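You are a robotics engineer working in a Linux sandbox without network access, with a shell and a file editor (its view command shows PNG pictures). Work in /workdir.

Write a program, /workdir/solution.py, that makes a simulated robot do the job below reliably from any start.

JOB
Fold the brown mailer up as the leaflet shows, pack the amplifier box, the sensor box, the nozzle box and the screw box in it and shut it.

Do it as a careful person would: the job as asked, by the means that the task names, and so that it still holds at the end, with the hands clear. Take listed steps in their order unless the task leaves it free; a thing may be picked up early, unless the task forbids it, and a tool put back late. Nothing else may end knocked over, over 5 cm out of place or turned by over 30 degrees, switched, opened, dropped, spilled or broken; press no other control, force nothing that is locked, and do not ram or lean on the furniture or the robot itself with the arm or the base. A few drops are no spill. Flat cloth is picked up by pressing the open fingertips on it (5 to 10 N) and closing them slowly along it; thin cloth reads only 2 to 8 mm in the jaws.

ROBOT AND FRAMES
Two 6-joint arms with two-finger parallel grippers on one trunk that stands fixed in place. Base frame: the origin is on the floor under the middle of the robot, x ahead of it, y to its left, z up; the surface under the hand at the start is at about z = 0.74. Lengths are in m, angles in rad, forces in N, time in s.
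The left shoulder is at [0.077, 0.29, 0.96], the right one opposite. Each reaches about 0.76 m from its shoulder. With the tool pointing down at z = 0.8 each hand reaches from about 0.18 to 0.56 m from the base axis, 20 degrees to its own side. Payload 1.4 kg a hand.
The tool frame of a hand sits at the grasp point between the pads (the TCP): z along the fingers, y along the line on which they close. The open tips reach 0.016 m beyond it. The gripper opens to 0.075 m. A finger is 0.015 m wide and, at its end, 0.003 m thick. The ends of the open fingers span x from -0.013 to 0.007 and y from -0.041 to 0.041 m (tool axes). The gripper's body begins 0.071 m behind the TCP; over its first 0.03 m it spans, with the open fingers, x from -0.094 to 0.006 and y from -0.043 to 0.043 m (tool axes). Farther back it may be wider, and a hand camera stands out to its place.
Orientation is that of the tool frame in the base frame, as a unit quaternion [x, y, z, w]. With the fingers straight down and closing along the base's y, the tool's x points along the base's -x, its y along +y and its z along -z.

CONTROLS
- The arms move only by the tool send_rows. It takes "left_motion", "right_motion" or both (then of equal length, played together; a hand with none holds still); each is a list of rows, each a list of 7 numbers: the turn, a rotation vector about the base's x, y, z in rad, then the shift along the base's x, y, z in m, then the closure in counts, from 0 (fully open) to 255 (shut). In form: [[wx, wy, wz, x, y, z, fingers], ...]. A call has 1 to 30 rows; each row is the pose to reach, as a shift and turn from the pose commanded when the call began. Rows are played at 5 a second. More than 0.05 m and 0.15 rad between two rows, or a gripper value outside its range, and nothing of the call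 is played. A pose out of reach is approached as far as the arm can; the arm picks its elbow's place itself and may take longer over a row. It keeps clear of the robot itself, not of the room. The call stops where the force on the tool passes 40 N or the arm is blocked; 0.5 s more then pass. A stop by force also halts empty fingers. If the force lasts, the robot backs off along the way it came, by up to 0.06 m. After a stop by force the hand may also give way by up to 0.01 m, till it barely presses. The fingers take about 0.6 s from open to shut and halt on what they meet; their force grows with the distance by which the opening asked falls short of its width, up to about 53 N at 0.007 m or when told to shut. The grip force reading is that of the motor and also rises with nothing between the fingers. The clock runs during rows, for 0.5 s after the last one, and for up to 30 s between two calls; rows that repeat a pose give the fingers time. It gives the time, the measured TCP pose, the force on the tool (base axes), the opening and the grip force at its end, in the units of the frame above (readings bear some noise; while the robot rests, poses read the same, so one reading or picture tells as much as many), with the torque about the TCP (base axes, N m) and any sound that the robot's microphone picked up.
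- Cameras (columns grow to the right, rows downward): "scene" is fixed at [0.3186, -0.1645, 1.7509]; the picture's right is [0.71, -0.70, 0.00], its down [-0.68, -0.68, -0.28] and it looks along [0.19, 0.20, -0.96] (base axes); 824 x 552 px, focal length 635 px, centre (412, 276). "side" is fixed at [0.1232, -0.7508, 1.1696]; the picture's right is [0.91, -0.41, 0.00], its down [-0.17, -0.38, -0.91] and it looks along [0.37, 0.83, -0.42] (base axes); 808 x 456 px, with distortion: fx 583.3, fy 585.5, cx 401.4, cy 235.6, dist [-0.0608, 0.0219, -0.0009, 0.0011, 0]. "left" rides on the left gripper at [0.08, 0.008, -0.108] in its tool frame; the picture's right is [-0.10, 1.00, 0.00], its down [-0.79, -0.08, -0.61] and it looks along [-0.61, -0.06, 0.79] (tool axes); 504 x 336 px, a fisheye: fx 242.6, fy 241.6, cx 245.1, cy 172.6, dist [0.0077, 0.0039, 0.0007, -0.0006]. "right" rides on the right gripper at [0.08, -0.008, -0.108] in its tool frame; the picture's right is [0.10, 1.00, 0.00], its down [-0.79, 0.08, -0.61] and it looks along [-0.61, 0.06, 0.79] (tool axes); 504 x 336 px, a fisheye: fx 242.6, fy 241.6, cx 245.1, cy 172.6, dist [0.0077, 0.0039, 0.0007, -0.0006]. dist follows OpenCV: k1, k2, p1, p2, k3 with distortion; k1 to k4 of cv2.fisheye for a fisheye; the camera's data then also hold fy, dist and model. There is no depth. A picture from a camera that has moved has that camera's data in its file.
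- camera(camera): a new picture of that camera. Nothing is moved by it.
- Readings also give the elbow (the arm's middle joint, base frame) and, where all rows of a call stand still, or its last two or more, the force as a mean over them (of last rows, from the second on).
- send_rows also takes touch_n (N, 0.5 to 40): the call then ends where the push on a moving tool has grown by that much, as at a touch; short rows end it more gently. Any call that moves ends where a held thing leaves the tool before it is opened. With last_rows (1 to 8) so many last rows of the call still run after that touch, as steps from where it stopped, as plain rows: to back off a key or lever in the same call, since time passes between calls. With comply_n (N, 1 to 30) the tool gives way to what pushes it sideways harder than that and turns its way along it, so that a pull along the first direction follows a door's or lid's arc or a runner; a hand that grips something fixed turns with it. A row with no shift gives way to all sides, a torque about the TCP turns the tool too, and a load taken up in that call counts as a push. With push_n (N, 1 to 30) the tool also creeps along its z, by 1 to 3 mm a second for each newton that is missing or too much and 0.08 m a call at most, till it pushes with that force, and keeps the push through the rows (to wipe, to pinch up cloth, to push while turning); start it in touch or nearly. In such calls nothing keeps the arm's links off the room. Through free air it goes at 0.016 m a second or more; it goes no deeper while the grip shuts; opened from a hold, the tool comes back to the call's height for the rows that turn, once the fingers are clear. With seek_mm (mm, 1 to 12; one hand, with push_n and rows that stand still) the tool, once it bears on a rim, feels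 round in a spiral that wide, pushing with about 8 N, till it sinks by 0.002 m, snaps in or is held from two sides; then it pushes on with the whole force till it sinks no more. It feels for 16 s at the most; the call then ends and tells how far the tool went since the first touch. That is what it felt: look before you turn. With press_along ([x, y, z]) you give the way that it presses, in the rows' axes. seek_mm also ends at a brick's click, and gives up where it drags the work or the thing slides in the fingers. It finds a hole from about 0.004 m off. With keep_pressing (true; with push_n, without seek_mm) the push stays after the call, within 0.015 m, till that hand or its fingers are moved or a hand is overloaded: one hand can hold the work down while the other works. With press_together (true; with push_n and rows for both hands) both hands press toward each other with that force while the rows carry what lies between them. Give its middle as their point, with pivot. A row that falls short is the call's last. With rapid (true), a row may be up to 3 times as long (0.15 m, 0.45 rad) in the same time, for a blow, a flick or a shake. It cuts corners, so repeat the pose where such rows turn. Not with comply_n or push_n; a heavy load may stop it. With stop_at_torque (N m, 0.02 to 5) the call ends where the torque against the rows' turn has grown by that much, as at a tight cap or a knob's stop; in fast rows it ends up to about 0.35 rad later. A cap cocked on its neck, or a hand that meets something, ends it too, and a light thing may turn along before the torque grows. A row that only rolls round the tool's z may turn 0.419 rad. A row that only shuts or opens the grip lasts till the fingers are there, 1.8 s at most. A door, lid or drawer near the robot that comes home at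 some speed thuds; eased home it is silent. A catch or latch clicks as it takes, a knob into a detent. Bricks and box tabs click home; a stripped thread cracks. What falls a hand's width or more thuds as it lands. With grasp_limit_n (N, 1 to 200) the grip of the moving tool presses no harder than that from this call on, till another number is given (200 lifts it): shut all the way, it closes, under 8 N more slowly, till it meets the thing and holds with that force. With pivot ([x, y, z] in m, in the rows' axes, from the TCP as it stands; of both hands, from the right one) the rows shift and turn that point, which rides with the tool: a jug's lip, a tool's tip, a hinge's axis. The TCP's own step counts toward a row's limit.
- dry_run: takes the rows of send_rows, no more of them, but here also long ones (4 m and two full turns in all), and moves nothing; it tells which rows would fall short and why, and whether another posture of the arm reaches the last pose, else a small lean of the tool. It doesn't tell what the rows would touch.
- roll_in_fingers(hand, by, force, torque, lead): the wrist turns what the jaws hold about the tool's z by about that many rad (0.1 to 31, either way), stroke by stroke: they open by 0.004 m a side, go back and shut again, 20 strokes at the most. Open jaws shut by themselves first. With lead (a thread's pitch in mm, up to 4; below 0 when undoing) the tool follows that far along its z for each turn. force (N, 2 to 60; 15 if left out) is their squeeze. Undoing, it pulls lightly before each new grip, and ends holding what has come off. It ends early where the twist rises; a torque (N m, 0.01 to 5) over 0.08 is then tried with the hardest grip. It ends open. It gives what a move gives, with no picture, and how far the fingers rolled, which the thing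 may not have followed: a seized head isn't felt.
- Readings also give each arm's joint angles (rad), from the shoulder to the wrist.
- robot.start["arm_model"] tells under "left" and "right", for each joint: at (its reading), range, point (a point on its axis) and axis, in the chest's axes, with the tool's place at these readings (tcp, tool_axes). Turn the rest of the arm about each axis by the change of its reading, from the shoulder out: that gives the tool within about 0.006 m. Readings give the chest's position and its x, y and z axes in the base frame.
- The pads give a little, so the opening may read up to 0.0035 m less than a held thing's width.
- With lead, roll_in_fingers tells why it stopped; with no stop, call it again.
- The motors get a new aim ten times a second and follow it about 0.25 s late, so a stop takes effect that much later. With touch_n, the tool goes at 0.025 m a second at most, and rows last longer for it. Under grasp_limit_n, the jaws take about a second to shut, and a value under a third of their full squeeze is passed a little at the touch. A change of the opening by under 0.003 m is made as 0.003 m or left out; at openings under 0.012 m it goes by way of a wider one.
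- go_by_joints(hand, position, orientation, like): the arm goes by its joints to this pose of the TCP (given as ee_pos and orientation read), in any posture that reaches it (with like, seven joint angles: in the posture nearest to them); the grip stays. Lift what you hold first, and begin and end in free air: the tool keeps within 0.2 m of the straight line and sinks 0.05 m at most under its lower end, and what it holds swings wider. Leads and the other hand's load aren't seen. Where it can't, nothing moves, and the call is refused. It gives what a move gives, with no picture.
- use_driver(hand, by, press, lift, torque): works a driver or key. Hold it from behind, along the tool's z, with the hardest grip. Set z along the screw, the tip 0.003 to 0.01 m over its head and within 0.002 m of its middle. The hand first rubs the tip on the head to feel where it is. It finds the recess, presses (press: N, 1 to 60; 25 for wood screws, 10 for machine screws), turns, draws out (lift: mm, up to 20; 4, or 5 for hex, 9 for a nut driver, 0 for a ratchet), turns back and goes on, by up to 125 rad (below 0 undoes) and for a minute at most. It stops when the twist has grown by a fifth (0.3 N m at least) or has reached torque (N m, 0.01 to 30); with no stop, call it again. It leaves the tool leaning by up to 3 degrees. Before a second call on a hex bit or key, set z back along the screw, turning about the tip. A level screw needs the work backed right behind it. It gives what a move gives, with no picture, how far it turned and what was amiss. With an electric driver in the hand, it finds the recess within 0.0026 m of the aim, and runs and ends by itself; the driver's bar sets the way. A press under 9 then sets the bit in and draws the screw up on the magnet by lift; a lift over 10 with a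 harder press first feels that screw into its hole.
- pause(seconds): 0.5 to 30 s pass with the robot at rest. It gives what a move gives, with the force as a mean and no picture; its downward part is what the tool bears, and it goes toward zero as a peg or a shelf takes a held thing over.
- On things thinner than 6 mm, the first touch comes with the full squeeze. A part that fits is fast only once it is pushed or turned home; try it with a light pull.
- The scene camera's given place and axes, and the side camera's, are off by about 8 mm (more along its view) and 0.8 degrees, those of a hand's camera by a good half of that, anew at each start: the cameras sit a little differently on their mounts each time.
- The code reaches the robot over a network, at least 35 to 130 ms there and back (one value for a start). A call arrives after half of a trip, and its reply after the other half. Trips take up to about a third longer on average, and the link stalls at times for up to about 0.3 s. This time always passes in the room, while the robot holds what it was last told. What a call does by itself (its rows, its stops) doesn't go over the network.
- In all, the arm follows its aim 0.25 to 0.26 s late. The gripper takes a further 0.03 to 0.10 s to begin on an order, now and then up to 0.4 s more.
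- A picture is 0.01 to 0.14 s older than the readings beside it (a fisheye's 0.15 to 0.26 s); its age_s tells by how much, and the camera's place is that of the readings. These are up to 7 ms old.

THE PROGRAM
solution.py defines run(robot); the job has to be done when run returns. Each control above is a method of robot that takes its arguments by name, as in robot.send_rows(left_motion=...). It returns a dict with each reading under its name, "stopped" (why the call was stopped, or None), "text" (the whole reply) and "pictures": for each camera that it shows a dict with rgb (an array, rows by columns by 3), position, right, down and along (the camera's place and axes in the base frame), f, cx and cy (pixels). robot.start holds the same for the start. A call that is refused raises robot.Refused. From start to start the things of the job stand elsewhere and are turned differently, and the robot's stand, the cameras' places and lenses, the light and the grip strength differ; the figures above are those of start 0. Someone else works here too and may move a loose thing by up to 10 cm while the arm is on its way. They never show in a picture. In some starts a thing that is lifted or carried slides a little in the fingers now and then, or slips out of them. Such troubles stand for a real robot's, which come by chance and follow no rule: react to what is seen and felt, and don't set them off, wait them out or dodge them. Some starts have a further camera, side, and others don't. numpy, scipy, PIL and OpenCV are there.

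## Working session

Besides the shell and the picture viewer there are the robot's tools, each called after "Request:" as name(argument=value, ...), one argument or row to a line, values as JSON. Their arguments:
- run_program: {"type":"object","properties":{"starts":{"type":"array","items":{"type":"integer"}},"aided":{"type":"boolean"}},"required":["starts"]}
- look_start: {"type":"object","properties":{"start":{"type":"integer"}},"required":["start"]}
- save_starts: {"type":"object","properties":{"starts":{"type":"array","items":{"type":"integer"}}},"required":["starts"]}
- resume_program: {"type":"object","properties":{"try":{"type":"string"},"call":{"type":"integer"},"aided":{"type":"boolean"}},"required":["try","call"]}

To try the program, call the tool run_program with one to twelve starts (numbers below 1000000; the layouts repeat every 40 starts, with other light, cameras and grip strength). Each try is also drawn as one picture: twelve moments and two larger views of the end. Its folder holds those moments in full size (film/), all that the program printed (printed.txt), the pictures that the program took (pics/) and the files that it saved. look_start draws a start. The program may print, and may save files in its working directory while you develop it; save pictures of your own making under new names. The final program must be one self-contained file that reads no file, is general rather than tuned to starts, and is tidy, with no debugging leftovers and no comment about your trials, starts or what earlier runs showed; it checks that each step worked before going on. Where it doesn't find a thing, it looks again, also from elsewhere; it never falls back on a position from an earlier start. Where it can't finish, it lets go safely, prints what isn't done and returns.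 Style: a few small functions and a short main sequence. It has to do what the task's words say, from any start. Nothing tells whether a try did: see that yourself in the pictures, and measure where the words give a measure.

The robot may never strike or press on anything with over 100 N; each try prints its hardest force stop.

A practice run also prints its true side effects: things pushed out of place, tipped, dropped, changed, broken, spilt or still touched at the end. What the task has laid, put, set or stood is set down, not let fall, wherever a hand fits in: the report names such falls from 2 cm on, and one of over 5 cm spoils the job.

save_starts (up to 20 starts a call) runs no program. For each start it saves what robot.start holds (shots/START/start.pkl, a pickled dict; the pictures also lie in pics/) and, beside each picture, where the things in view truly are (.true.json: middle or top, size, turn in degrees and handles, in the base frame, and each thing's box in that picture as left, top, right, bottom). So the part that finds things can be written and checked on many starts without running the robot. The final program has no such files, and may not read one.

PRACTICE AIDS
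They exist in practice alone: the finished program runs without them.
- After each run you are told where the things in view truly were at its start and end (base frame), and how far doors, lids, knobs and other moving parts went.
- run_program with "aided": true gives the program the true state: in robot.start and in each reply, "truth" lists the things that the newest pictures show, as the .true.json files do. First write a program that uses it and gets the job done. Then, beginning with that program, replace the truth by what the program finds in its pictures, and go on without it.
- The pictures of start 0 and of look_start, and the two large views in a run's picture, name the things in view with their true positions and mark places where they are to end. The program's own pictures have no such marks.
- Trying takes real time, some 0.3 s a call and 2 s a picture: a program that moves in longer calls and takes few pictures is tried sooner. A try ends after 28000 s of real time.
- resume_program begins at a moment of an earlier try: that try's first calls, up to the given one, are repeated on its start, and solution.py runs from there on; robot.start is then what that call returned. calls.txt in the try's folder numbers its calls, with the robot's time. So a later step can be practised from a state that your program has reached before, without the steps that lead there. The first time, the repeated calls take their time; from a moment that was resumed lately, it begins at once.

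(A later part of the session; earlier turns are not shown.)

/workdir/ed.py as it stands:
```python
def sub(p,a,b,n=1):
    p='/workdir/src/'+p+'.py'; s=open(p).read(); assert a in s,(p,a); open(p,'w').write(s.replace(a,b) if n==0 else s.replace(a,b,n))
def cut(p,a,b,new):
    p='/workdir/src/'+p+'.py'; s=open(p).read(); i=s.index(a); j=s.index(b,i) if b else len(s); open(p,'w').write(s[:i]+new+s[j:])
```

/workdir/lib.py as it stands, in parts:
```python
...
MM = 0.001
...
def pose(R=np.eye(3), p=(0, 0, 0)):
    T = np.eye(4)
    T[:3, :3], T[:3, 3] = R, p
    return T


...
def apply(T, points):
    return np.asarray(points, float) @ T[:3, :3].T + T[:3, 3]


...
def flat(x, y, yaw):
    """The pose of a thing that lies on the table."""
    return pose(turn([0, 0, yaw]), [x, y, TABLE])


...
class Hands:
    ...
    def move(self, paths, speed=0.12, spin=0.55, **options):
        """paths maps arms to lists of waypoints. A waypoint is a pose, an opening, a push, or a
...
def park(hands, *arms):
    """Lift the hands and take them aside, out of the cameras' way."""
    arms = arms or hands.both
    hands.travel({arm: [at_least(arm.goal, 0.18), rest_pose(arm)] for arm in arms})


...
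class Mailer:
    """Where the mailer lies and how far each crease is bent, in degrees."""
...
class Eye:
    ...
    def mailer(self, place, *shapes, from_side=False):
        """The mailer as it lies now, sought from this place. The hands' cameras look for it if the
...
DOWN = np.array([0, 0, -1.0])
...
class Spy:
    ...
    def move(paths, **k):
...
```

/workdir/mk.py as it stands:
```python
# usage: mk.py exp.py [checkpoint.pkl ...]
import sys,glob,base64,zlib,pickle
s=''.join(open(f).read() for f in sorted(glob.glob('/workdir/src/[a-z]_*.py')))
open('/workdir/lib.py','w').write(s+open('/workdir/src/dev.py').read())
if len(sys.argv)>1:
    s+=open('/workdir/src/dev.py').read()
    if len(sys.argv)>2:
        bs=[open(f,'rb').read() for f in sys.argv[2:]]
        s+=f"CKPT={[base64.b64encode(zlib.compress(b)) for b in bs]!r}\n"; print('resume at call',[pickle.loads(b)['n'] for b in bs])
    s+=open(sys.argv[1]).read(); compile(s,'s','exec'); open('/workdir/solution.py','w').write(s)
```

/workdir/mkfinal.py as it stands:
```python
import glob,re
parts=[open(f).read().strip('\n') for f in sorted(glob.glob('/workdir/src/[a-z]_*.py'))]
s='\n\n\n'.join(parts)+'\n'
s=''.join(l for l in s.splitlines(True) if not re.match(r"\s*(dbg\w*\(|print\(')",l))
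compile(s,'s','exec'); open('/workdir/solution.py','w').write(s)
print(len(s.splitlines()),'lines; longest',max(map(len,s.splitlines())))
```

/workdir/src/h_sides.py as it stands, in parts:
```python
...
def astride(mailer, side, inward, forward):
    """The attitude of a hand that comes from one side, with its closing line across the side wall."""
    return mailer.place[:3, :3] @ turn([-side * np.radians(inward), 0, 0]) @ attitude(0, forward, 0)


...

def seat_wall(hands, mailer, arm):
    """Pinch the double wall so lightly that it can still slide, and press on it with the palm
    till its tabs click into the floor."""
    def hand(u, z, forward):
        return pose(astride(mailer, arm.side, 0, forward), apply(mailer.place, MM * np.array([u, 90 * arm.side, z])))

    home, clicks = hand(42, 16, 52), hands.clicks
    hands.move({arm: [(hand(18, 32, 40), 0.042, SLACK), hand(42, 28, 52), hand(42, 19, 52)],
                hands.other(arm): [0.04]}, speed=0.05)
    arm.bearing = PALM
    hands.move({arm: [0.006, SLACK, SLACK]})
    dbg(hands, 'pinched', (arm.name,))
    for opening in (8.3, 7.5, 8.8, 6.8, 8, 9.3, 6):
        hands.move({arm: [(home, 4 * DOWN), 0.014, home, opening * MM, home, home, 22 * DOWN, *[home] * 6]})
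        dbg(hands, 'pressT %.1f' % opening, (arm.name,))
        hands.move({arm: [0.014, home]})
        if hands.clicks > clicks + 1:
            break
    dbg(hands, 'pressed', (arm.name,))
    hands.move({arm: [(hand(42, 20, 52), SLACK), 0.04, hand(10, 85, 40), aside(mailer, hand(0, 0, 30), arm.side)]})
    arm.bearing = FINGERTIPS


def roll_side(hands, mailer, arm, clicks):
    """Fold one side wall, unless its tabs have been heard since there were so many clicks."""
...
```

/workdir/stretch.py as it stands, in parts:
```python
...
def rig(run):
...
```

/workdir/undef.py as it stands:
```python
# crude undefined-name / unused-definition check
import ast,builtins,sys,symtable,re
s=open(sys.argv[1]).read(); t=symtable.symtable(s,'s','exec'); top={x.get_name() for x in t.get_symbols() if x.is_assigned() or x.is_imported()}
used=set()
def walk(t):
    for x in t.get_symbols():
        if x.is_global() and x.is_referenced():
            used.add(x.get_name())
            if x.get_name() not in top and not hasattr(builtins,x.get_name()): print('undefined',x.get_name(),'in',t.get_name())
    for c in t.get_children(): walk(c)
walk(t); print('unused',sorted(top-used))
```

```bash
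cd /workdir && for d in runs/11[0-8]_start* runs/121_start*; do [ -f $d/log.txt ] || continue; grep -E "pressT|click|pressed" $d/log.txt | sed -E 's/F=.*(L|R)o=/\1o=/' | cut -c1-170 | sed "s|^|$(basename $d) |"; done 2>/dev/null | head -120
```

```text
111_start10 [458] pressed: Lfe=90 Ro=89.5? Rw=90 Rfe=90? B=91.1 lid=92 Lw=90 flap=88 | ([0.414, -0.013, 0.741], 5.0, 0)
113_start10 [456] pressed: Lfe=90? Ro=89.5 Rw=90 Rfe=90? B=91.2 lid=91 Lw=90 flap=88 | ([0.397, -0.018, 0.741], 2.0, 0)
114_start11 [291] pressT 8.3: Rfe=90 Lfe=92 Ro=90.2 Rt=66.2 Ri=113.7 Lbe=90 Rbe=90 B=81.7 lid=-23? flap=-1? | ([0.413, -0.001, 0.741], 0.0, 0)
114_start11 [294] pressT 7.5: Rfe=90 Lfe=92 Ro=90.0 Rt=71.5 Ri=108.7 Lbe=89 Rbe=90 B=82.3 lid=-23? flap=-1? | ([0.413, -0.002, 0.741], 0.0, 0)
114_start11   TXT 295 ['heard: click, click']
114_start11 [296] pressed: Rfe=90 Lfe=92 Ro=89.6 Rt=80.3 Ri=98.9 Lbe=89 Rbe=89 B=82.7 lid=-23? flap=-1? | ([0.413, -0.002, 0.741], 0.0, 0)
114_start11   TXT 318 ['heard: click, click']
114_start11 [319] pressT 8.3: Rfe=90 Lfe=90 Li=89.8 Lt=90.7 Lo=89.9 Ro=89.6 Rt=81.6 Ri=97.6 Lbe=90 Rbe=90? B=88.1? lid=-24? flap=-1? | ([0.413, -0.001, 0.741], 0.0, 0)
114_start11 [321] pressed: Rfe=90 Lfe=90 Li=88.4 Lt=90.9 Lo=89.5 Ro=89.6 Rt=81.6 Ri=97.6 Lbe=90 Rbe=90? B=88.1? lid=-24? flap=-1? | ([0.413, -0.001, 0.741], 0.0, 0)
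114_start11 [462] pressed: Rfe=90? Lfe=90? Li=89.1 Lt=90.2 Lo=89.5 Ro=89.5? Rt=80.6 Ri=98.4? Lbe=90? Rbe=90? Lw=93 B=91.3 lid=91 flap=89 Rw=94 | ([0.409, -0.013, 0.741], 3.0, 0)
114_start16   TXT 290 ['heard: click, click']
114_start16 [291] pressT 8.3: Lfe=90 Ro=89.6 Ri=95.4 Rt=85.1 Rbe=90 lid=-23? flap=-2? | ([0.386, -0.002, 0.741], -1.0, 0)
114_start16 [293] pressed: Lfe=90 Ro=89.5 Ri=89.3 Rt=90.0 Rbe=90 lid=-23? flap=-2? | ([0.386, -0.002, 0.741], -1.0, 0)
114_start16   TXT 315 ['heard: click, click']
114_start16 [316] pressT 8.3: Lfe=90 Lo=89.6 Lt=85.7 Li=94.8 Ro=89.5 Ri=89.4 Rt=90.0? Rbe=90 lid=-23? flap=-2? | ([0.387, -0.001, 0.741], -1.0, 0)
114_start16 [318] pressed: Lfe=90 Lo=89.5 Lt=88.5 Li=90.8 Ro=89.5 Ri=89.4 Rt=90.0? Rbe=90 lid=-23? flap=-2? | ([0.387, -0.001, 0.741], -1.0, 0)
114_start16 [455] pressed: Lfe=90? Lo=89.5 Lt=88.9 Li=90.4 Ro=89.4? Ri=89.7? Rt=89.5 Rbe=90? lid=91 Rw=93 flap=88 | ([0.381, -0.005, 0.741], 1.0, 0)
114_start18 [289] pressT 8.3: Rfe=90 Lfe=90 Ri=109.8 Rt=70.3 Ro=90.3 F=91.2 Rbe=90 B=82.2 Lbe=89 lid=-25? flap=-3? | ([0.401, -0.012, 0.741], 1.0, 0)
114_start18   TXT 291 ['heard: click, click']
114_start18 [292] pressT 7.5: Rfe=90 Lfe=90 Ri=99.0 Rt=81.4 Ro=90.4 F=91.2 Rbe=90 B=88.0 Lbe=89 lid=-25? flap=-3? | ([0.401, -0.012, 0.741], 1.0, 0)
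114_start18 [294] pressed: Rfe=90 Lfe=90 Ri=96.8 Rt=82.4 Ro=89.5 F=91.2 Rbe=90 B=88.0 Lbe=89 lid=-25? flap=-3? | ([0.401, -0.012, 0.741], 1.0, 0)
114_start18   TXT 318 ['heard: click, click']
114_start18 [319] pressT 8.3: Rfe=90 Lfe=90 Ri=96.7 Rt=82.5? Ro=89.6 Lo=90.0 Lt=81.6 F=91.1? Li=98.8 Rbe=90 B=89.2 Lbe=90 lid=-24? flap=-3? | ([0.399, -0.01, 0.741], 2.0, 0)
114_start18 [321] pressed: Rfe=90 Lfe=90 Ri=96.7 Rt=82.5? Ro=89.6 Lo=89.5 Lt=90.5 F=91.1? Li=88.9 Rbe=90 B=89.2 Lbe=90 lid=-24? flap=-3? | ([0.399, -0.01, 0.741], 2.0, 0)
114_start18 [476] pressed: Rfe=90? Lfe=90? Ri=98.1? Rt=80.9 Ro=89.5? Lo=89.5 Lt=89.4 F=89.2 Li=89.9 Rbe=90? B=91.2 Lbe=90? Lw=93 lid=91 flap=88 Rw=94 | ([0.402, -0.01, 0.741], 6.0, 0
114_start24   TXT 387 ['heard: click, click']
114_start24 [388] pressT 8.3: Lbe=86 Lfe=90 B=91.3 Ro=89.7 Rbe=90 | ([0.403, -0.003, 0.741], 1.0, 0)
114_start24 [390] pressed: Lbe=86 Lfe=90 B=91.2 Ro=89.5 Rbe=90 | ([0.403, -0.003, 0.741], 1.0, 0)
114_start24   TXT 412 ['heard: click, click']
114_start24 [413] pressT 8.3: Li=92.9 Lt=87.6 Lo=89.7 Lbe=90 Lfe=90 B=91.1? Ro=89.5 Rbe=90 | ([0.403, -0.002, 0.741], 1.0, 0)
114_start24 [415] pressed: Li=89.0 Lt=90.3 Lo=89.5 Lbe=90 Lfe=90 B=91.1? Ro=89.5 Rbe=90 | ([0.403, -0.002, 0.741], 1.0, 0)
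114_start24 [575] pressed: Li=89.5 Lt=89.8 Lo=89.5 Lbe=90? Lfe=90? Lw=93 B=91.2 Ro=89.5? Rbe=90? Rw=93 | ([0.402, -0.004, 0.741], 4.0, 0)
114_start25 [296] pressT 8.3: Lfe=92 Lbe=87 Rfe=90 Ro=90.1 F=82.3 Rt=72.8 Ri=107.4 Rbe=90 B=91.1 lid=-23? flap=-1? | ([0.402, -0.005, 0.741], -1.0, 0)
114_start25   TXT 297 ['heard: click, click']
114_start25 [298] pressed: Lfe=92 Lbe=87 Rfe=90 Ro=89.6 F=83.0 Rt=80.6 Ri=98.6 Rbe=90 B=91.1 lid=-23? flap=-1? | ([0.402, -0.005, 0.741], -1.0, 0)
114_start25   TXT 321 ['heard: click, click']
114_start25 [322] pressT 8.3: Li=94.8 Lt=85.6 Lo=89.9 Lfe=90 Lbe=90 Rfe=90 Ro=89.6 F=88.3? Rt=81.3 Ri=97.9 Rbe=90 B=91.0? lid=-23? flap=-1? | ([0.402, -0.004, 0.741], -1.0, 0)
114_start25 [324] pressed: Li=89.4 Lt=90.4 Lo=89.5 Lfe=90 Lbe=90 Rfe=90 Ro=89.6 F=88.3? Rt=81.3 Ri=97.9 Rbe=90 B=91.0? lid=-23? flap=-1? | ([0.402, -0.004, 0.741], -1.0, 0)
114_start25 [478] pressed: Li=90.8 Lt=88.5 Lo=89.5 Lfe=90? Lbe=90? Rfe=90? Ro=89.6? F=89.3 Rt=80.0 Ri=99.1? Rbe=90? B=91.1 Rw=94 Lw=96 lid=92 flap=88 | ([0.4, 0.003, 0.741], 15.0, 0)
114_start26 [291] pressT 8.3: Ri=109.7 Rt=68.8 Lfe=91 Ro=90.4 Lbe=87 F=91.3 B=91.2 lid=-22? flap=-1? Rfe=91 Rbe=91 | ([0.408, -0.002, 0.741], -1.0, 0)
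114_start26 [294] pressT 7.5: Ri=109.6 Rt=70.5 Lfe=91 Ro=90.3 Lbe=87 F=91.3 B=91.2 lid=-22? flap=-1? Rfe=90 Rbe=90 | ([0.408, -0.002, 0.741], -1.0, 0)
114_start26   TXT 295 ['heard: click, click']
114_start26 [296] pressed: Ri=89.6 Rt=90.8 Lfe=91 Ro=89.6 Lbe=87 F=91.3 B=91.2 lid=-22? flap=-1? Rfe=90 Rbe=90 | ([0.408, -0.002, 0.741], -1.0, 0)
114_start26 [319] pressT 8.3: Ri=89.7 Li=109.5 Rt=89.6? Lfe=91 Lt=68.8 Ro=89.5 Lo=90.4 Lbe=90 F=91.2? B=91.0 lid=-23? flap=-1? Rfe=90 Rbe=90 | ([0.409, -0.001, 0.741], -1.0, 0)
114_start26 [322] pressT 7.5: Ri=89.7 Li=106.7 Rt=89.6? Lfe=90 Lt=73.5 Ro=89.5 Lo=90.1 Lbe=90 F=91.2? B=91.0 lid=-23? flap=-1? Rfe=90 Rbe=90 | ([0.409, -0.001, 0.741], -1.0, 0)
114_start26   TXT 323 ['heard: click, click']
114_start26 [324] pressed: Ri=89.7 Li=89.1 Rt=89.6? Lfe=90 Lt=90.8 Ro=89.5 Lo=89.5 Lbe=90 F=91.2? B=91.0 lid=-23? flap=-1? Rfe=90 Rbe=90 | ([0.409, -0.001, 0.741], -1.0, 0)
114_start26 [460] pressed: Ri=90.3? Li=89.7 Rt=88.8 Lfe=90? Lt=89.6 Ro=89.5? Lo=89.5 Lbe=90? Lw=93 F=89.3 B=91.2 lid=91 flap=88 Rfe=90? Rbe=90? Rw=94 | ([0.403, -0.005, 0.741], 3.0, 
114_start27   TXT 299 ['heard: click, click']
114_start27 [300] pressT 8.3: Ro=89.6 Rt=89.1 Ri=91.4 B=88.9 lid=-23? flap=-2? Rbe=90 | ([0.413, 0.002, 0.741], 0.0, 0)
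114_start27 [302] pressed: Ro=89.5 Rt=90.5 Ri=88.8 B=88.9 lid=-23? flap=-2? Rbe=89 | ([0.414, 0.002, 0.741], 0.0, 0)
114_start27   TXT 324 ['heard: click, click']
114_start27 [325] pressT 8.3: Li=90.8 Lt=89.6 Ro=89.5 Rt=90.4? Ri=89.0 B=89.3 lid=-23? flap=-2? Rbe=90 | ([0.414, 0.004, 0.741], 0.0, 0)
114_start27 [327] pressed: Li=89.1 Lt=90.6 Ro=89.5 Rt=90.4? Ri=89.0 B=89.3 lid=-23? flap=-2? Rbe=90 | ([0.414, 0.004, 0.741], 0.0, 0)
114_start28   TXT 275 ['heard: click, click']
114_start28 [276] pressT 8.3: Lbe=86 B=91.2 Lfe=90 lid=-23? Ro=89.7 Rt=80.2 Ri=100.1 Rbe=90 flap=-2? | ([0.4, -0.004, 0.741], 0.0, 0)
114_start28 [278] pressed: Lbe=86 B=91.2 Lfe=90 lid=-23? Ro=89.5 Rt=85.5 Ri=93.8 Rbe=90 flap=-2? | ([0.4, -0.005, 0.741], 0.0, 0)
114_start28   TXT 300 ['heard: click, click']
114_start28 [301] pressT 8.3: Lbe=90 Lo=89.7 Lt=90.3 Li=90.2 B=90.9 Lfe=90 lid=-23? Ro=89.5 Rt=86.2? Ri=93.1 Rbe=90 flap=-2? | ([0.399, -0.004, 0.741], 0.0, 0)
114_start28 [303] pressed: Lbe=90 Lo=89.5 Lt=90.3 Li=89.0 B=90.8 Lfe=90 lid=-23? Ro=89.5 Rt=86.2? Ri=93.1 Rbe=90 flap=-2? | ([0.399, -0.003, 0.741], 0.0, 0)
114_start29 [273] pressT 8.3: Lbe=88 B=91.3 Lfe=93 lid=-25? Rbe=91 flap=-1? Ri=109.5 Rt=68.8 Ro=90.4 Rfe=91 F=91.3 | ([0.402, 0.001, 0.741], 0.0, 0)
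114_start29 [276] pressT 7.5: Lbe=88 B=91.3 Lfe=93 lid=-25? Rbe=90 flap=-1? Ri=109.4 Rt=70.7 Ro=90.3 Rfe=90 F=91.3 | ([0.402, 0.001, 0.741], 0.0, 0)
114_start29   TXT 277 ['heard: click, click']
114_start29 [278] pressed: Lbe=88 B=91.3 Lfe=93 lid=-25? Rbe=90 flap=-1? Ri=94.8 Rt=85.0 Ro=89.6 Rfe=90 F=91.3 | ([0.402, 0.001, 0.741], 0.0, 0)
114_start29   TXT 300 ['heard: click, click']
114_start29 [301] pressT 8.3: Lbe=90 Lo=89.6 Lt=88.6 Li=91.9 B=90.7 Lfe=90 lid=-25? Rbe=90? flap=-1? Ri=94.4 Rt=84.9? Ro=89.5 Rfe=90 F=90.7 | ([0.403, 0.002, 0.741], 0.0, 0)
114_start29 [303] pressed: Lbe=90 Lo=89.5 Lt=90.3 Li=89.2 B=90.7 Lfe=90 lid=-25? Rbe=90? flap=-1? Ri=94.4 Rt=84.9? Ro=89.5 Rfe=90 F=90.7 | ([0.403, 0.002, 0.741], 0.0, 0)
114_start29 [441] pressed: Lbe=90? Lo=89.5 Lt=89.8 Li=89.5 Lw=92 B=91.2 Rw=94 Lfe=90? lid=91 Rbe=90? flap=88 Ri=95.2? Rt=84.0 Ro=89.5? Rfe=90? F=89.2 | ([0.402, -0.003, 0.741], 4.0, 
114_start3 [278] pressT 8.3: Ri=110.1 Rt=70.0 Ro=90.1 Rfe=90 Rbe=90 F=91.3 B=91.3 lid=-23? Lfe=90 Lbe=87 flap=-1? | ([0.395, -0.004, 0.741], -2.0, 0)
114_start3 [281] pressT 7.5: Ri=110.1 Rt=69.9 Ro=90.3 Rfe=90 Rbe=90 F=91.3 B=91.3 lid=-23? Lfe=90 Lbe=87 flap=-1? | ([0.395, -0.004, 0.741], -2.0, 0)
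114_start3 [285] pressT 8.8: Ri=110.4 Rt=69.7 Ro=90.2 Rfe=90 Rbe=90 F=91.3 B=91.3 lid=-23? Lfe=90 Lbe=87 flap=-1? | ([0.396, -0.003, 0.741], -2.0, 0)
114_start3 [288] pressT 6.8: Ri=109.8 Rt=70.3 Ro=90.4 Rfe=90 Rbe=90 F=91.3 B=91.3 lid=-23? Lfe=90 Lbe=87 flap=-1? | ([0.396, -0.004, 0.741], -2.0, 0)
114_start3   TXT 289 ['heard: click, click']
114_start3 [290] pressed: Ri=95.2 Rt=84.8 Ro=89.6 Rfe=90 Rbe=90 F=91.3 B=91.3 lid=-23? Lfe=90 Lbe=87 flap=-1? | ([0.396, -0.004, 0.741], -2.0, 0)
114_start3   TXT 315 ['heard: click, click']
114_start3 [316] pressT 8.3: Ri=94.7 Rt=84.6? Ro=89.5 Rfe=90 Rbe=90 Lo=89.7 Lbe=90 flap=-1? | ([0.396, -0.002, 0.741], -1.0, 0)
114_start3 [318] pressed: Ri=94.7 Rt=84.6? Ro=89.5 Rfe=90 Rbe=90 Lo=89.5 Lbe=90 flap=-1? | ([0.396, -0.002, 0.741], -1.0, 0)
114_start3 [464] pressed: Ri=95.4? Rt=83.6 Ro=89.5? Rfe=90? Rbe=90? Lo=89.5 Lbe=90? Lw=93 flap=89 | ([0.389, -0.005, 0.741], 4.0, 0)
114_start7   TXT 268 ['heard: click, click']
114_start7 [269] pressT 8.3: flap=-2? lid=-22? B=91.3 Lbe=88 Rbe=90 Lfe=94 Rt=80.9 Ro=90.2 Ri=99.5 F=91.3 Rfe=90 | ([0.408, -0.003, 0.741], 2.0, 0)
114_start7 [271] pressed: flap=-2? lid=-22? B=91.3 Lbe=88 Rbe=90 Lfe=94 Rt=91.1 Ro=89.6 Ri=89.2 F=91.3 Rfe=90 | ([0.408, -0.003, 0.741], 2.0, 0)
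114_start7   TXT 293 ['heard: click, click']
114_start7 [294] pressT 8.3: flap=-2? lid=-22? B=91.0 Lt=81.2 Li=99.2 Lo=89.7 Lbe=90 Rbe=90 Lfe=90 Rt=90.0? Ro=89.5 Ri=89.3 F=91.2? Rfe=90 | ([0.409, -0.003, 0.741], 2.0, 0)
114_start7 [296] pressed: flap=-2? lid=-22? B=90.9 Lt=90.1 Li=89.4 Lo=89.5 Lbe=90 Rbe=90 Lfe=90 Rt=90.0? Ro=89.5 Ri=89.3 F=91.2? Rfe=90 | ([0.409, -0.002, 0.741], 2.0, 0)
114_start7 [432] pressed: flap=88 lid=91 Rw=95 Lw=89 B=91.2 Lt=89.2 Li=90.1 Lo=89.5 Lbe=90? Rbe=90? Lfe=90? Rt=89.1 Ro=89.4? Ri=90.1? F=89.2 Rfe=90? | ([0.407, -0.008, 0.741], 9.0, 
114_start9 [275] pressT 8.3: Ro=90.4 Rt=68.7 B=91.3 Ri=110.0 Lbe=86 Rbe=90 lid=-24? flap=-2? | ([0.418, -0.003, 0.741], -1.0, 0)
114_start9 [278] pressT 7.5: Ro=90.3 Rt=70.2 B=91.3 Ri=109.9 Lbe=86 Rbe=90 lid=-24? flap=-2? | ([0.418, -0.003, 0.741], -1.0, 0)
114_start9 [282] pressT 8.8: Ro=90.3 Rt=69.4 B=91.2 Ri=110.6 Lbe=86 Rbe=90 lid=-24? flap=-2? | ([0.419, -0.003, 0.741], -1.0, 0)
114_start9 [285] pressT 6.8: Ro=90.3 Rt=70.1 B=91.2 Ri=110.0 Lbe=86 Rbe=90 lid=-24? flap=-2? | ([0.42, -0.003, 0.741], -1.0, 0)
114_start9 [288] pressT 8.0: Ro=90.3 Rt=70.2 B=91.2 Ri=109.9 Lbe=86 Rbe=90 lid=-24? flap=-2? | ([0.42, -0.003, 0.741], -1.0, 0)
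114_start9   TXT 289 ['heard: click, click']
114_start9 [290] pressed: Ro=89.5 Rt=91.2 B=91.2 Ri=89.0 Lbe=86 Rbe=90 lid=-24? flap=-2? | ([0.42, -0.003, 0.741], -1.0, 0)
114_start9   TXT 314 ['heard: click, click']
114_start9 [315] pressT 8.3: Ro=89.5 Lt=80.8 Rt=90.3? Li=99.6 B=90.8 Ri=89.0 Lbe=90 Rbe=90 lid=-24? flap=-2? | ([0.416, -0.001, 0.741], -1.0, 0)
114_start9 [317] pressed: Ro=89.5 Lt=84.3 Rt=90.3? Li=95.0 B=90.8 Ri=89.0 Lbe=90 Rbe=90 lid=-24? flap=-2? | ([0.416, -0.001, 0.741], -1.0, 0)
114_start9 [451] pressed: Ro=89.5? Lt=85.5 Rt=89.4 Li=93.8 B=91.3 Ri=89.8? Lbe=90? Lw=93 Rbe=90? Rw=93 lid=91 flap=88 | ([0.413, -0.003, 0.741], -1.0, 0)
116_start27   TXT 291 ['heard: click, click']
116_start27 [292] pressT 8.3: Ro=89.7 Rt=81.2 Ri=99.2 B=91.1 lid=-24? flap=-2? Rbe=90 | ([0.414, -0.001, 0.741], 0.0, 0)
116_start27 [294] pressed: Ro=89.5 Rt=85.5 Ri=93.8 B=91.1 lid=-24? flap=-2? Rbe=90 | ([0.414, -0.001, 0.741], 0.0, 0)
116_start27   TXT 316 ['heard: click, click']
116_start27 [317] pressT 8.3: Li=89.8 Lt=90.7 Ro=89.5 Rt=87.4 Ri=91.9 B=91.1? lid=-24? flap=-2? Rbe=90 | ([0.414, 0.0, 0.741], 0.0, 0)
116_start27 [319] pressed: Li=88.6 Lt=90.7 Ro=89.5 Rt=87.4 Ri=91.9 B=91.1? lid=-24? flap=-2? Rbe=90 | ([0.414, 0.0, 0.741], 0.0, 0)
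116_start27 [499] pressed: Li=89.0 Lt=90.3 Ro=89.5? Rt=87.1 Ri=92.2? B=91.3 lid=91 flap=88 Rbe=90? Rw=94 | ([0.411, -0.006, 0.741], 4.0, 0)
116_start28 [287] pressT 8.3: Lbe=86 B=91.3 Lfe=93 lid=-24? Ro=90.2 Rt=71.4 Ri=108.7 Rbe=90 flap=-1? | ([0.403, -0.007, 0.741], 0.0, 0)
116_start28 [290] pressT 7.5: Lbe=86 B=91.3 Lfe=93 lid=-24? Ro=90.3 Rt=70.4 Ri=109.7 Rbe=90 flap=-1? | ([0.403, -0.007, 0.741], 0.0, 0)
116_start28   TXT 293 ['heard: click, click']
116_start28 [294] pressT 8.8: Lbe=86 B=91.3 Lfe=93 lid=-24? Ro=90.4 Rt=81.1 Ri=99.3 Rbe=90 flap=-1? | ([0.404, -0.007, 0.741], 0.0, 0)
116_start28 [296] pressed: Lbe=86 B=91.3 Lfe=93 lid=-24? Ro=89.5 Rt=86.0 Ri=93.6 Rbe=90 flap=-1? | ([0.404, -0.007, 0.741], 0.0, 0)
116_start28   TXT 320 ['heard: click, click']
116_start28 [321] pressT 8.3: Lbe=90 Lo=89.6 Lt=86.6 Li=93.9 B=91.0? Lfe=90 lid=-25? Ro=89.5 Rt=85.9? Ri=93.4 Rbe=90 flap=-1? | ([0.401, -0.005, 0.741], 0.0, 0)
116_start28 [323] pressed: Lbe=90 Lo=89.5 Lt=90.2 Li=89.5 B=91.0? Lfe=90 lid=-25? Ro=89.5 Rt=85.9? Ri=93.4 Rbe=90 flap=-1? | ([0.401, -0.005, 0.741], 0.0, 0)
116_start28 [469] pressed: Lbe=90? Lo=89.5 Lt=89.2 Li=90.1 Lw=93 B=91.3 Lfe=90? lid=91 Ro=89.5? Rt=85.1 Ri=94.1? Rbe=90? flap=89 Rw=93 | ([0.393, -0.013, 0.741], 3.0, 0)
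116_start40 [308] pressT 8.3: Rfe=90 Ro=89.7 Rt=78.4 F=82.7 Ri=101.9 Rbe=90 Lfe=93 B=91.1 Lbe=87 lid=-24? flap=-2? | ([0.405, -0.007, 0.741], 2.0, 0)
116_start40   TXT 309 ['heard: click, click']
116_start40 [310] pressed: Rfe=90 Ro=89.5 Rt=82.1 F=87.1 Ri=97.1 Rbe=90 Lfe=93 B=91.0 Lbe=87 lid=-24? flap=-2? | ([0.405, -0.007, 0.741], 2.0, 0)
116_start40   TXT 332 ['heard: click, click']
116_start40 [333] pressT 8.3: Rfe=90 Ro=89.6 Rt=82.9? Lo=89.6 Li=89.9 Lt=90.5 Lbe=90 lid=-24? flap=-2? | ([0.404, -0.007, 0.741], 2.0, 0)
116_start40 [335] pressed: Rfe=90 Ro=89.6 Rt=82.9? Lo=89.5 Li=88.8 Lt=90.5 Lbe=90 lid=-24? flap=-2? | ([0.404, -0.007, 0.741], 2.0, 0)
116_start40 [474] pressed: Rfe=90? Ro=89.6? Rt=82.4 Lo=89.5 Li=89.3 Lt=90.0 Lbe=90? Lw=93 lid=91 flap=88 Rw=93 | ([0.404, -0.015, 0.741], 4.0, 0)
116_start41   TXT 281 ['heard: click, click']
```

```bash
cd /workdir && cat stretch.py | cut -c1-220
```

```text
# least elbow bend / largest miss / largest joint step per call of each step, planned offline
import lib
from lib import *
import pickle,sys
lib.dbg=lambda *a,**k:None; lib.check=lambda *a:None
def rig(run):
    d=pickle.load(open(f'runs/{run}/ck_4.pkl','rb'))
    H=Hands.__new__(Hands); H.both=tuple(Arm.__new__(Arm) for _ in range(2)); H.left,H.right=H.both; H.clicks=0; H.out=[]
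    for a,x in zip(H.both,d['arms']): a.__dict__.update(x); a.lost=False
    def play(steps,**k):
        for arm in steps:
            el,ms,st=[],[],[]
            for T,o,push in steps[arm]:
                q0=arm.goal_joints; q,miss=arm.solve(T); arm.order(q,push); el.append(np.degrees(q-arm.offset)[2]); ms.append(miss/MM); st.append(np.degrees(abs(q-q0)[2]))
            arm.goal=T; arm.opening=o; arm.joints=q-arm.offset
            import inspect; fr=[f for f in inspect.stack(0) if f.function not in('play','move','travel','follow','keep_up')][0]
            H.out.append((fr.function,fr.lineno,arm.name[0],min(el),max(ms),max(st)))
    H.play=play; H.pause=lambda s=0:None
    return H
if __name__=='__main__':
  for run in ('121_start35','121_start95','118_start93'):
    for x in (.39,.41,.43,.45,.47):
        H=rig(run); m=Mailer(flat(x,0,0))
        for arm in H.both: fold_ears(H,m,arm); park(H)
        o=[r for r in H.out if r[0]=='fold_ear']
        say(run,x,' | '.join('%s el%.0f m%.0f s%.0f'%r[2:] for i,r in enumerate(o) if i%8 in(4,5)))
```

```bash
cd /workdir && cp -r src src_ctx21a && python3 - <<'E'
from ed import *
sub('h_sides','''    till its tabs click into the floor."""
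    def hand(u, z, forward):
        return pose(astride(mailer, arm.side, 0, forward), apply(mailer.place, MM * np.array([u, 90 * arm.side, z])))

    home, clicks = hand(42, 16, 52), hands.clicks
''','''    till its tabs click into the floor. A last press, on its inner edge, takes them all the way down."""
    def hand(u, z, forward, outward=0):
        place = apply(mailer.place, MM * np.array([u, (90 + 0.75 * outward) * arm.side, z]))
        return pose(astride(mailer, arm.side, -outward, forward), place)

    home, canted, clicks = hand(42, 16, 52), hand(42, 16, 52, 9), hands.clicks
''')
sub('h_sides','''        if hands.clicks > clicks + 1:
            break
''','''        if hands.clicks > clicks + 1:
            hands.move({arm: [4 * DOWN, 0.03, canted, 20 * DOWN, *[canted] * 6, 4 * DOWN]})
            break
''')
E
python3 mk.py; cat > st2.py <<'E'
from stretch import *
for run in ('121_start35','121_start95','118_start93'):
  for x,yaw in ((.37,0),(.39,-8),(.41,8),(.45,0),(.47,-6),(.47,6)):
    H=rig(run); m=Mailer(flat(x,0,np.radians(yaw)),{})
    p=H.play
    def play(steps,**k):
        p(steps,**k); H.clicks+=2*any(a.push[2]<-21 for a in steps)
    H.play=play; lib.tip_in=lambda m,a:np.zeros(3)
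    for arm in (H.right,H.left): roll_side(H,m,arm,H.clicks); park(H)
    o=[r for r in H.out if r[0]=='seat_wall']
    say(run,x,yaw,' | '.join('%s el%.0f m%.1f'%r[2:5] for r in o if r[1]>=o[4][1]-3 and r[2]==('r' if o.index(r)<len(o)/2 else 'l')))
E
python3 st2.py
```

```text
121_start35 0.37 0 r el133 m0.0 | r el133 m0.0 | r el130 m0.0 | r el123 m0.0 | l el139 m0.0 | l el139 m0.0 | l el135 m0.0 | l el128 m0.0
121_start35 0.39 -8 r el129 m0.0 | r el129 m0.0 | r el124 m0.0 | r el121 m0.0 | l el136 m0.0 | l el136 m0.0 | l el133 m0.0 | l el118 m0.0
121_start35 0.41 8 r el125 m0.0 | r el125 m0.0 | r el122 m0.0 | r el107 m0.0 | l el131 m0.0 | l el131 m0.0 | l el127 m0.0 | l el123 m0.0
121_start35 0.45 0 r el116 m0.0 | r el116 m0.0 | r el113 m0.0 | r el104 m0.0 | l el124 m0.0 | l el124 m0.0 | l el121 m0.0 | l el111 m0.0
121_start35 0.47 -6 r el112 m0.0 | r el112 m0.0 | r el108 m0.0 | r el104 m0.0 | l el119 m0.0 | l el119 m0.0 | l el116 m0.0 | l el101 m0.0
121_start35 0.47 6 r el111 m0.0 | r el111 m0.0 | r el108 m0.0 | r el92 m0.0 | l el120 m0.0 | l el120 m0.0 | l el116 m0.0 | l el112 m0.0
121_start95 0.37 0 r el135 m0.0 | r el135 m0.0 | r el131 m0.0 | r el124 m0.0 | l el136 m0.0 | l el136 m0.0 | l el132 m0.0 | l el125 m0.0
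121_start95 0.39 -8 r el130 m0.0 | r el130 m0.0 | r el126 m0.0 | r el122 m0.0 | l el132 m0.0 | l el132 m0.0 | l el129 m0.0 | l el114 m0.0
121_start95 0.41 8 r el126 m0.0 | r el126 m0.0 | r el124 m0.0 | r el108 m0.0 | l el128 m0.0 | l el128 m0.0 | l el123 m0.0 | l el120 m0.0
121_start95 0.45 0 r el118 m0.0 | r el118 m0.0 | r el115 m0.0 | r el106 m0.0 | l el120 m0.0 | l el120 m0.0 | l el116 m0.0 | l el107 m0.0
121_start95 0.47 -6 r el114 m0.0 | r el114 m0.0 | r el110 m0.0 | r el106 m0.0 | l el114 m0.0 | l el114 m0.0 | l el112 m0.0 | l el96 m0.0
121_start95 0.47 6 r el113 m0.0 | r el113 m0.0 | r el110 m0.0 | r el94 m0.0 | l el115 m0.0 | l el115 m0.0 | l el111 m0.0 | l el108 m0.0
118_start93 0.37 0 r el138 m0.0 | r el138 m0.0 | r el134 m0.0 | r el127 m0.0 | l el139 m0.0 | l el139 m0.0 | l el135 m0.0 | l el127 m0.0
118_start93 0.39 -8 r el134 m0.0 | r el134 m0.0 | r el129 m0.0 | r el126 m0.0 | l el135 m0.0 | l el135 m0.0 | l el132 m0.0 | l el117 m0.0
118_start93 0.41 8 r el130 m0.0 | r el130 m0.0 | r el128 m0.0 | r el112 m0.0 | l el130 m0.0 | l el130 m0.0 | l el126 m0.0 | l el122 m0.0
118_start93 0.45 0 r el122 m0.0 | r el122 m0.0 | r el119 m0.0 | r el110 m0.0 | l el123 m0.0 | l el123 m0.0 | l el119 m0.0 | l el110 m0.0
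118_start93 0.47 -6 r el118 m0.0 | r el118 m0.0 | r el114 m0.0 | r el110 m0.0 | l el118 m0.0 | l el118 m0.0 | l el115 m0.0 | l el99 m0.0
118_start93 0.47 6 r el117 m0.0 | r el117 m0.0 | r el115 m0.0 | r el99 m0.0 | l el118 m0.0 | l el118 m0.0 | l el114 m0.0 | l el111 m0.0
```

```bash
cd /workdir && python3 - <<'E'
from ed import *
sub('h_sides','[4 * DOWN, 0.03, canted,','[4 * DOWN, 0.036, canted,')
E
python3 mk.py; python3 st2.py | head -2; python3 mkfinal.py; python3 undef.py solution.py; cp solution.py final_v3.py; diff final_v2.py final_v3.py
```

```text
121_start35 0.37 0 r el133 m0.0 | r el133 m0.0 | r el130 m0.0 | r el123 m0.0 | l el139 m0.0 | l el139 m0.0 | l el135 m0.0 | l el128 m0.0
121_start35 0.39 -8 r el129 m0.0 | r el129 m0.0 | r el124 m0.0 | r el121 m0.0 | l el136 m0.0 | l el136 m0.0 | l el133 m0.0 | l el118 m0.0
1924 lines; longest 120
unused ['LABEL_DOWN', 'run']
1405,1407c1405,1408
<     till its tabs click into the floor."""
<     def hand(u, z, forward):
<         return pose(astride(mailer, arm.side, 0, forward), apply(mailer.place, MM * np.array([u, 90 * arm.side, z])))
---
>     till its tabs click into the floor. A last press, on its inner edge, takes them all the way down."""
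>     def hand(u, z, forward, outward=0):
>         place = apply(mailer.place, MM * np.array([u, (90 + 0.75 * outward) * arm.side, z]))
>         return pose(astride(mailer, arm.side, -outward, forward), place)
1409c1410
<     home, clicks = hand(42, 16, 52), hands.clicks
---
>     home, canted, clicks = hand(42, 16, 52), hand(42, 16, 52, 9), hands.clicks
1417a1419
>             hands.move({arm: [4 * DOWN, 0.036, canted, 20 * DOWN, *[canted] * 6, 4 * DOWN]})
```

Request:
run_program(
  starts=[160,161,162,164,165,167,168,170,172,174,175,176],
)

```text
start 160: the program ran to its end; ended at 1227 s after 443 calls; force stops 0; side effects: none; picture: runs/123_start160/film.png
truly, at the start (base frame, m): brown mailer middle [0.438, 0.002, 0.741], turned -85.0 degrees; amplifier box middle [0.579, 0.292, 0.749], turned 9.0 degrees; brown mailer inside top [0.442, 0.002, 0.743], turned -85.0 degrees; sensor box middle [0.473, 0.335, 0.749], turned 78.0 degrees; nozzle box middle [0.476, -0.351, 0.749], turned 4.0 degrees; screw box middle [0.606, -0.188, 0.749], turned -160.0 degrees; spare lead coupler middle [0.288, 0.798, 0.807], turned 0.0 degrees; spare lead coupler middle [0.228, 0.816, 0.807], turned 0.0 degrees; brown mailer right inner wall middle [0.455, -0.184, 0.741], turned to 0.0 degrees (shut 90.0, open 0.0); spare lead plug middle [0.103, 0.816, 0.816], turned 0.0 degrees; spare lead plug middle [0.063, 0.798, 0.816], turned 0.0 degrees; brown mailer left inner wall middle [0.42, 0.187, 0.741], turned to 0.0 degrees (shut 90.0, open 0.0); blue t-shirt middle [0.528, -0.652, 0.73], its own corners (two of the hem, then the upper outer ends) [[0.605, -0.468, 0.722], [0.677, -0.543, 0.722], [0.504, -0.652, 0.733], [0.558, -0.668, 0.729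]], the middle of its top edge [0.734, -0.765, 0.732], 29% lying open; brown mailer right front ear middle [0.367, -0.119, 0.741], turned to -0.0 degrees (shut 90.0, open 0.0); brown mailer right wall top middle [0.452, -0.153, 0.741], turned to 0.0 degrees (shut 90.0, open 0.0)
truly, at the end (base frame, m): brown mailer middle [0.411, -0.004, 0.741], turned -87.0 degrees; amplifier box middle [0.414, 0.051, 0.752], turned 0.0 degrees; brown mailer inside top [0.415, -0.004, 0.743], turned -87.0 degrees; sensor box middle [0.438, 0.001, 0.752], turned 89.0 degrees; nozzle box middle [0.417, -0.055, 0.752], turned 6.0 degrees; screw box middle [0.387, -0.007, 0.752], turned -88.0 degrees
truly, parts that move: brown mailer right inner wall turns from 90 (shut) to 0 (open) degrees: 0 at the start, 0 to 110.8 on the way, 86.6 at the end; brown mailer left inner wall turns from 90 (shut) to 0 (open) degrees: 0 at the start, -0.1 to 110.5 on the way, 86.5 at the end; brown mailer right front ear turns from 90 (shut) to 0 (open) degrees: -0 at the start, -77.6 to 154.3 on the way, 89.5 at the end; brown mailer right wall top turns from 90 (shut) to 0 (open) degrees: 0 at the start, 0 to 97.8 on the way, 92.7 at the end; brown mailer left wall top turns from 90 (shut) to 0 (open) degrees: 0 at the start, -0.1 to 97.6 on the way, 92.8 at the end; brown mailer left outer wall turns from 90 (shut) to 0 (open) degrees: -0 at the start, -0 to 90 on the way, 89.5 at the end; brown mailer left back ear turns from 90 (shut) to 0 (open) degrees: 0 at the start, -78.8 to 146.1 on the way, 89.5 at the end; brown mailer left front ear turns from 90 (shut) to 0 (open) degrees: -0 at the start, -77.6 to 152.6 on the way, 89.5 at the end
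The mailer is folded, packed and shut.

start 161: the program ran to its end; ended at 1280 s after 431 calls; force stops 0; side effects: none; picture: runs/123_start161/film.png
truly, at the start (base frame, m): brown mailer middle [0.314, -0.049, 0.741], turned -89.0 degrees; amplifier box middle [0.558, 0.206, 0.749], turned -94.0 degrees; brown mailer inside top [0.318, -0.048, 0.743], turned -89.0 degrees; sensor box middle [0.303, 0.308, 0.749], turned 148.0 degrees; nozzle box middle [0.477, -0.258, 0.749], turned 46.0 degrees; screw box middle [0.574, -0.268, 0.749], turned 103.0 degrees; brown mailer left wall top middle [0.311, 0.106, 0.741], turned to 0.0 degrees (shut 90.0, open 0.0); brown mailer left outer wall middle [0.311, 0.074, 0.741], turned to -0.0 degrees (shut 90.0, open 0.0); brown mailer left inner wall middle [0.31, 0.138, 0.741], turned to 0.0 degrees (shut 90.0, open 0.0); brown mailer right outer wall middle [0.317, -0.171, 0.741], turned to -0.0 degrees (shut 90.0, open 0.0); brown mailer right back ear middle [0.398, -0.16, 0.741], turned to 0.0 degrees (shut 90.0, open 0.0); brown mailer right wall top middle [0.318, -0.203, 0.741], turned to 0.0 degrees (shut 90.0, open 0.0); brown mailer left back ear middle [0.393, 0.067, 0.741], turned to 0.0 degrees (shut 90.0, open 0.0); brown mailer right inner wall middle [0.318, -0.235, 0.741], turned to 0.0 degrees (shut 90.0, open 0.0); brown mailer left front ear middle [0.23, 0.063, 0.741], turned to -0.0 degrees (shut 90.0, open 0.0); brown mailer right front ear middle [0.235, -0.164, 0.741], turned to -0.0 degrees (shut 90.0, open 0.0)
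truly, at the end (base frame, m): brown mailer middle [0.4, -0.003, 0.741], turned -87.0 degrees; amplifier box middle [0.404, 0.049, 0.752], turned 0.0 degrees; brown mailer inside top [0.404, -0.003, 0.743], turned -87.0 degrees; sensor box middle [0.426, 0.001, 0.752], turned 86.0 degrees; nozzle box middle [0.406, -0.057, 0.752], turned 4.0 degrees; screw box middle [0.382, -0.007, 0.752], turned 93.0 degrees; spare lead coupler middle [0.188, 0.748, 0.807], turned 0.0 degrees; spare lead coupler middle [0.128, 0.766, 0.807], turned 0.0 degrees; spare lead plug middle [0.003, 0.766, 0.816], turned 0.0 degrees; blue t-shirt middle [0.428, -0.702, 0.73], its own corners (two of the hem, then the upper outer ends) [[0.505, -0.518, 0.722], [0.577, -0.593, 0.722], [0.404, -0.702, 0.733], [0.458, -0.718, 0.729]], the middle of its top edge [0.634, -0.815, 0.732], 29% lying open
truly, parts that move: brown mailer left wall top turns from 90 (shut) to 0 (open) degrees: 0 at the start, -0.1 to 98.4 on the way, 92.7 at the end; brown mailer left outer wall turns from 90 (shut) to 0 (open) degrees: -0 at the start, -0 to 90 on the way, 89.5 at the end; brown mailer left inner wall turns from 90 (shut) to 0 (open) degrees: 0 at the start, -0.1 to 111.1 on the way, 86.6 at the end; brown mailer right outer wall turns from 90 (shut) to 0 (open) degrees: -0 at the start, -0 to 90.1 on the way, 89.5 at the end; brown mailer right back ear turns from 90 (shut) to 0 (open) degrees: 0 at the start, -78 to 144.6 on the way, 89.5 at the end; brown mailer right wall top turns from 90 (shut) to 0 (open) degrees: 0 at the start, -0.1 to 98.3 on the way, 92.9 at the end; brown mailer left back ear turns from 90 (shut) to 0 (open) degrees: 0 at the start, -78 to 147.7 on the way, 89.5 at the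 end; brown mailer right inner wall turns from 90 (shut) to 0 (open) degrees: 0 at the start, 0 to 108.6 on the way, 86.4 at the end
A step did not go through: the box has been moved.
The mailer is folded, packed and shut.

start 162: the program ran to its end; ended at 1447 s after 501 calls; force stops 0; side effects: none; picture: runs/123_start162/film.png
truly, at the start (base frame, m): brown mailer middle [0.478, -0.105, 0.741], turned -112.0 degrees; amplifier box middle [0.376, 0.179, 0.749], turned -30.0 degrees; brown mailer inside top [0.482, -0.106, 0.743], turned -112.0 degrees; sensor box middle [0.502, 0.184, 0.749], turned -179.0 degrees; nozzle box middle [0.515, -0.444, 0.749], turned 46.0 degrees; screw box middle [0.642, -0.398, 0.749], turned -166.0 degrees; brown mailer right front ear middle [0.36, -0.179, 0.741], turned to -0.0 degrees (shut 90.0, open 0.0); brown mailer right wall top middle [0.419, -0.248, 0.741], turned to 0.0 degrees (shut 90.0, open 0.0); brown mailer right outer wall middle [0.432, -0.218, 0.741], turned to -0.0 degrees (shut 90.0, open 0.0); brown mailer right inner wall middle [0.407, -0.277, 0.741], turned to 0.0 degrees (shut 90.0, open 0.0); brown mailer left front ear middle [0.446, 0.031, 0.741], turned to -0.0 degrees (shut 90.0, open 0.0); brown mailer right back ear middle [0.51, -0.241, 0.741], turned to 0.0 degrees (shut 90.0, open 0.0); brown mailer front wall middle [0.402, -0.073, 0.741], turned to 0.0 degrees (shut 90.0, open 0.0); brown mailer back wall middle [0.555, -0.137, 0.741], turned to -0.0 degrees (shut 90.0, open 0.0); brown mailer left outer wall middle [0.525, 0.008, 0.741], turned to -0.0 degrees (shut 90.0, open 0.0); brown mailer left wall top middle [0.538, 0.038, 0.741], turned to 0.0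 degrees (shut 90.0, open 0.0)
truly, at the end (base frame, m): brown mailer middle [0.409, 0.004, 0.741], turned -91.0 degrees; amplifier box middle [0.411, 0.054, 0.752], turned 2.0 degrees; brown mailer inside top [0.413, 0.004, 0.743], turned -91.0 degrees; sensor box middle [0.436, -0.005, 0.752], turned -90.0 degrees; nozzle box middle [0.408, -0.056, 0.752], turned 11.0 degrees; screw box middle [0.386, -0.005, 0.752], turned -91.0 degrees
truly, parts that move: brown mailer right front ear turns from 90 (shut) to 0 (open) degrees: -0 at the start, -78 to 151.7 on the way, 89.5 at the end; brown mailer right wall top turns from 90 (shut) to 0 (open) degrees: 0 at the start, 0 to 94.9 on the way, 92.9 at the end; brown mailer right outer wall turns from 90 (shut) to 0 (open) degrees: -0 at the start, -0.1 to 90.3 on the way, 89.5 at the end; brown mailer right inner wall turns from 90 (shut) to 0 (open) degrees: 0 at the start, -0.1 to 112 on the way, 86.2 at the end; brown mailer left front ear turns from 90 (shut) to 0 (open) degrees: -0 at the start, -78 to 155.6 on the way, 89.5 at the end; brown mailer right back ear turns from 90 (shut) to 0 (open) degrees: 0 at the start, -78.8 to 143.2 on the way, 89.5 at the end; brown mailer front wall turns from 90 (shut) to 0 (open) degrees: 0 at the start, -0.1 to 162.6 on the way, 90.8 at the end; brown mailer back wall turns from 90 (shut) to 0 (open) degrees: -0 at the start, -0 to 162.7 on the way, 91.2 at the end
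Gave up: it does not stay folded. Not done: shutting the lid.

start 164: the program ran to its end; ended at 1275 s after 423 calls; force stops 0; side effects: none; picture: runs/123_start164/film.png
truly, at the start (base frame, m): brown mailer middle [0.409, 0.091, 0.741], turned -74.0 degrees; amplifier box middle [0.44, 0.39, 0.749], turned -56.0 degrees; brown mailer inside top [0.413, 0.092, 0.743], turned -74.0 degrees; sensor box middle [0.287, 0.252, 0.749], turned -76.0 degrees; nozzle box middle [0.383, -0.324, 0.749], turned -42.0 degrees; screw box middle [0.398, -0.254, 0.749], turned 8.0 degrees; brown mailer right front ear middle [0.362, -0.041, 0.741], turned to -0.0 degrees (shut 90.0, open 0.0); brown mailer front wall middle [0.33, 0.069, 0.741], turned to 0.0 degrees (shut 90.0, open 0.0); brown mailer left front ear middle [0.3, 0.178, 0.741], turned to -0.0 degrees (shut 90.0, open 0.0); brown mailer left outer wall middle [0.376, 0.209, 0.741], turned to -0.0 degrees (shut 90.0, open 0.0); brown mailer left wall top middle [0.367, 0.24, 0.741], turned to 0.0 degrees (shut 90.0, open 0.0); brown mailer right outer wall middle [0.443, -0.027, 0.741], turned to -0.0 degrees (shut 90.0, open 0.0); brown mailer left inner wall middle [0.359, 0.271, 0.741], turned to 0.0 degrees (shut 90.0, open 0.0); brown mailer right wall top middle [0.451, -0.058, 0.741], turned to 0.0 degrees (shut 90.0, open 0.0); brown mailer right inner wall middle [0.46, -0.089, 0.741], turned to 0.0 degrees (shut 90.0, open 0.0); brown mailer left back ear middle [0.457, 0.223, 0.741], turned to 0.0 degrees (shut 90.0, open 0.0)
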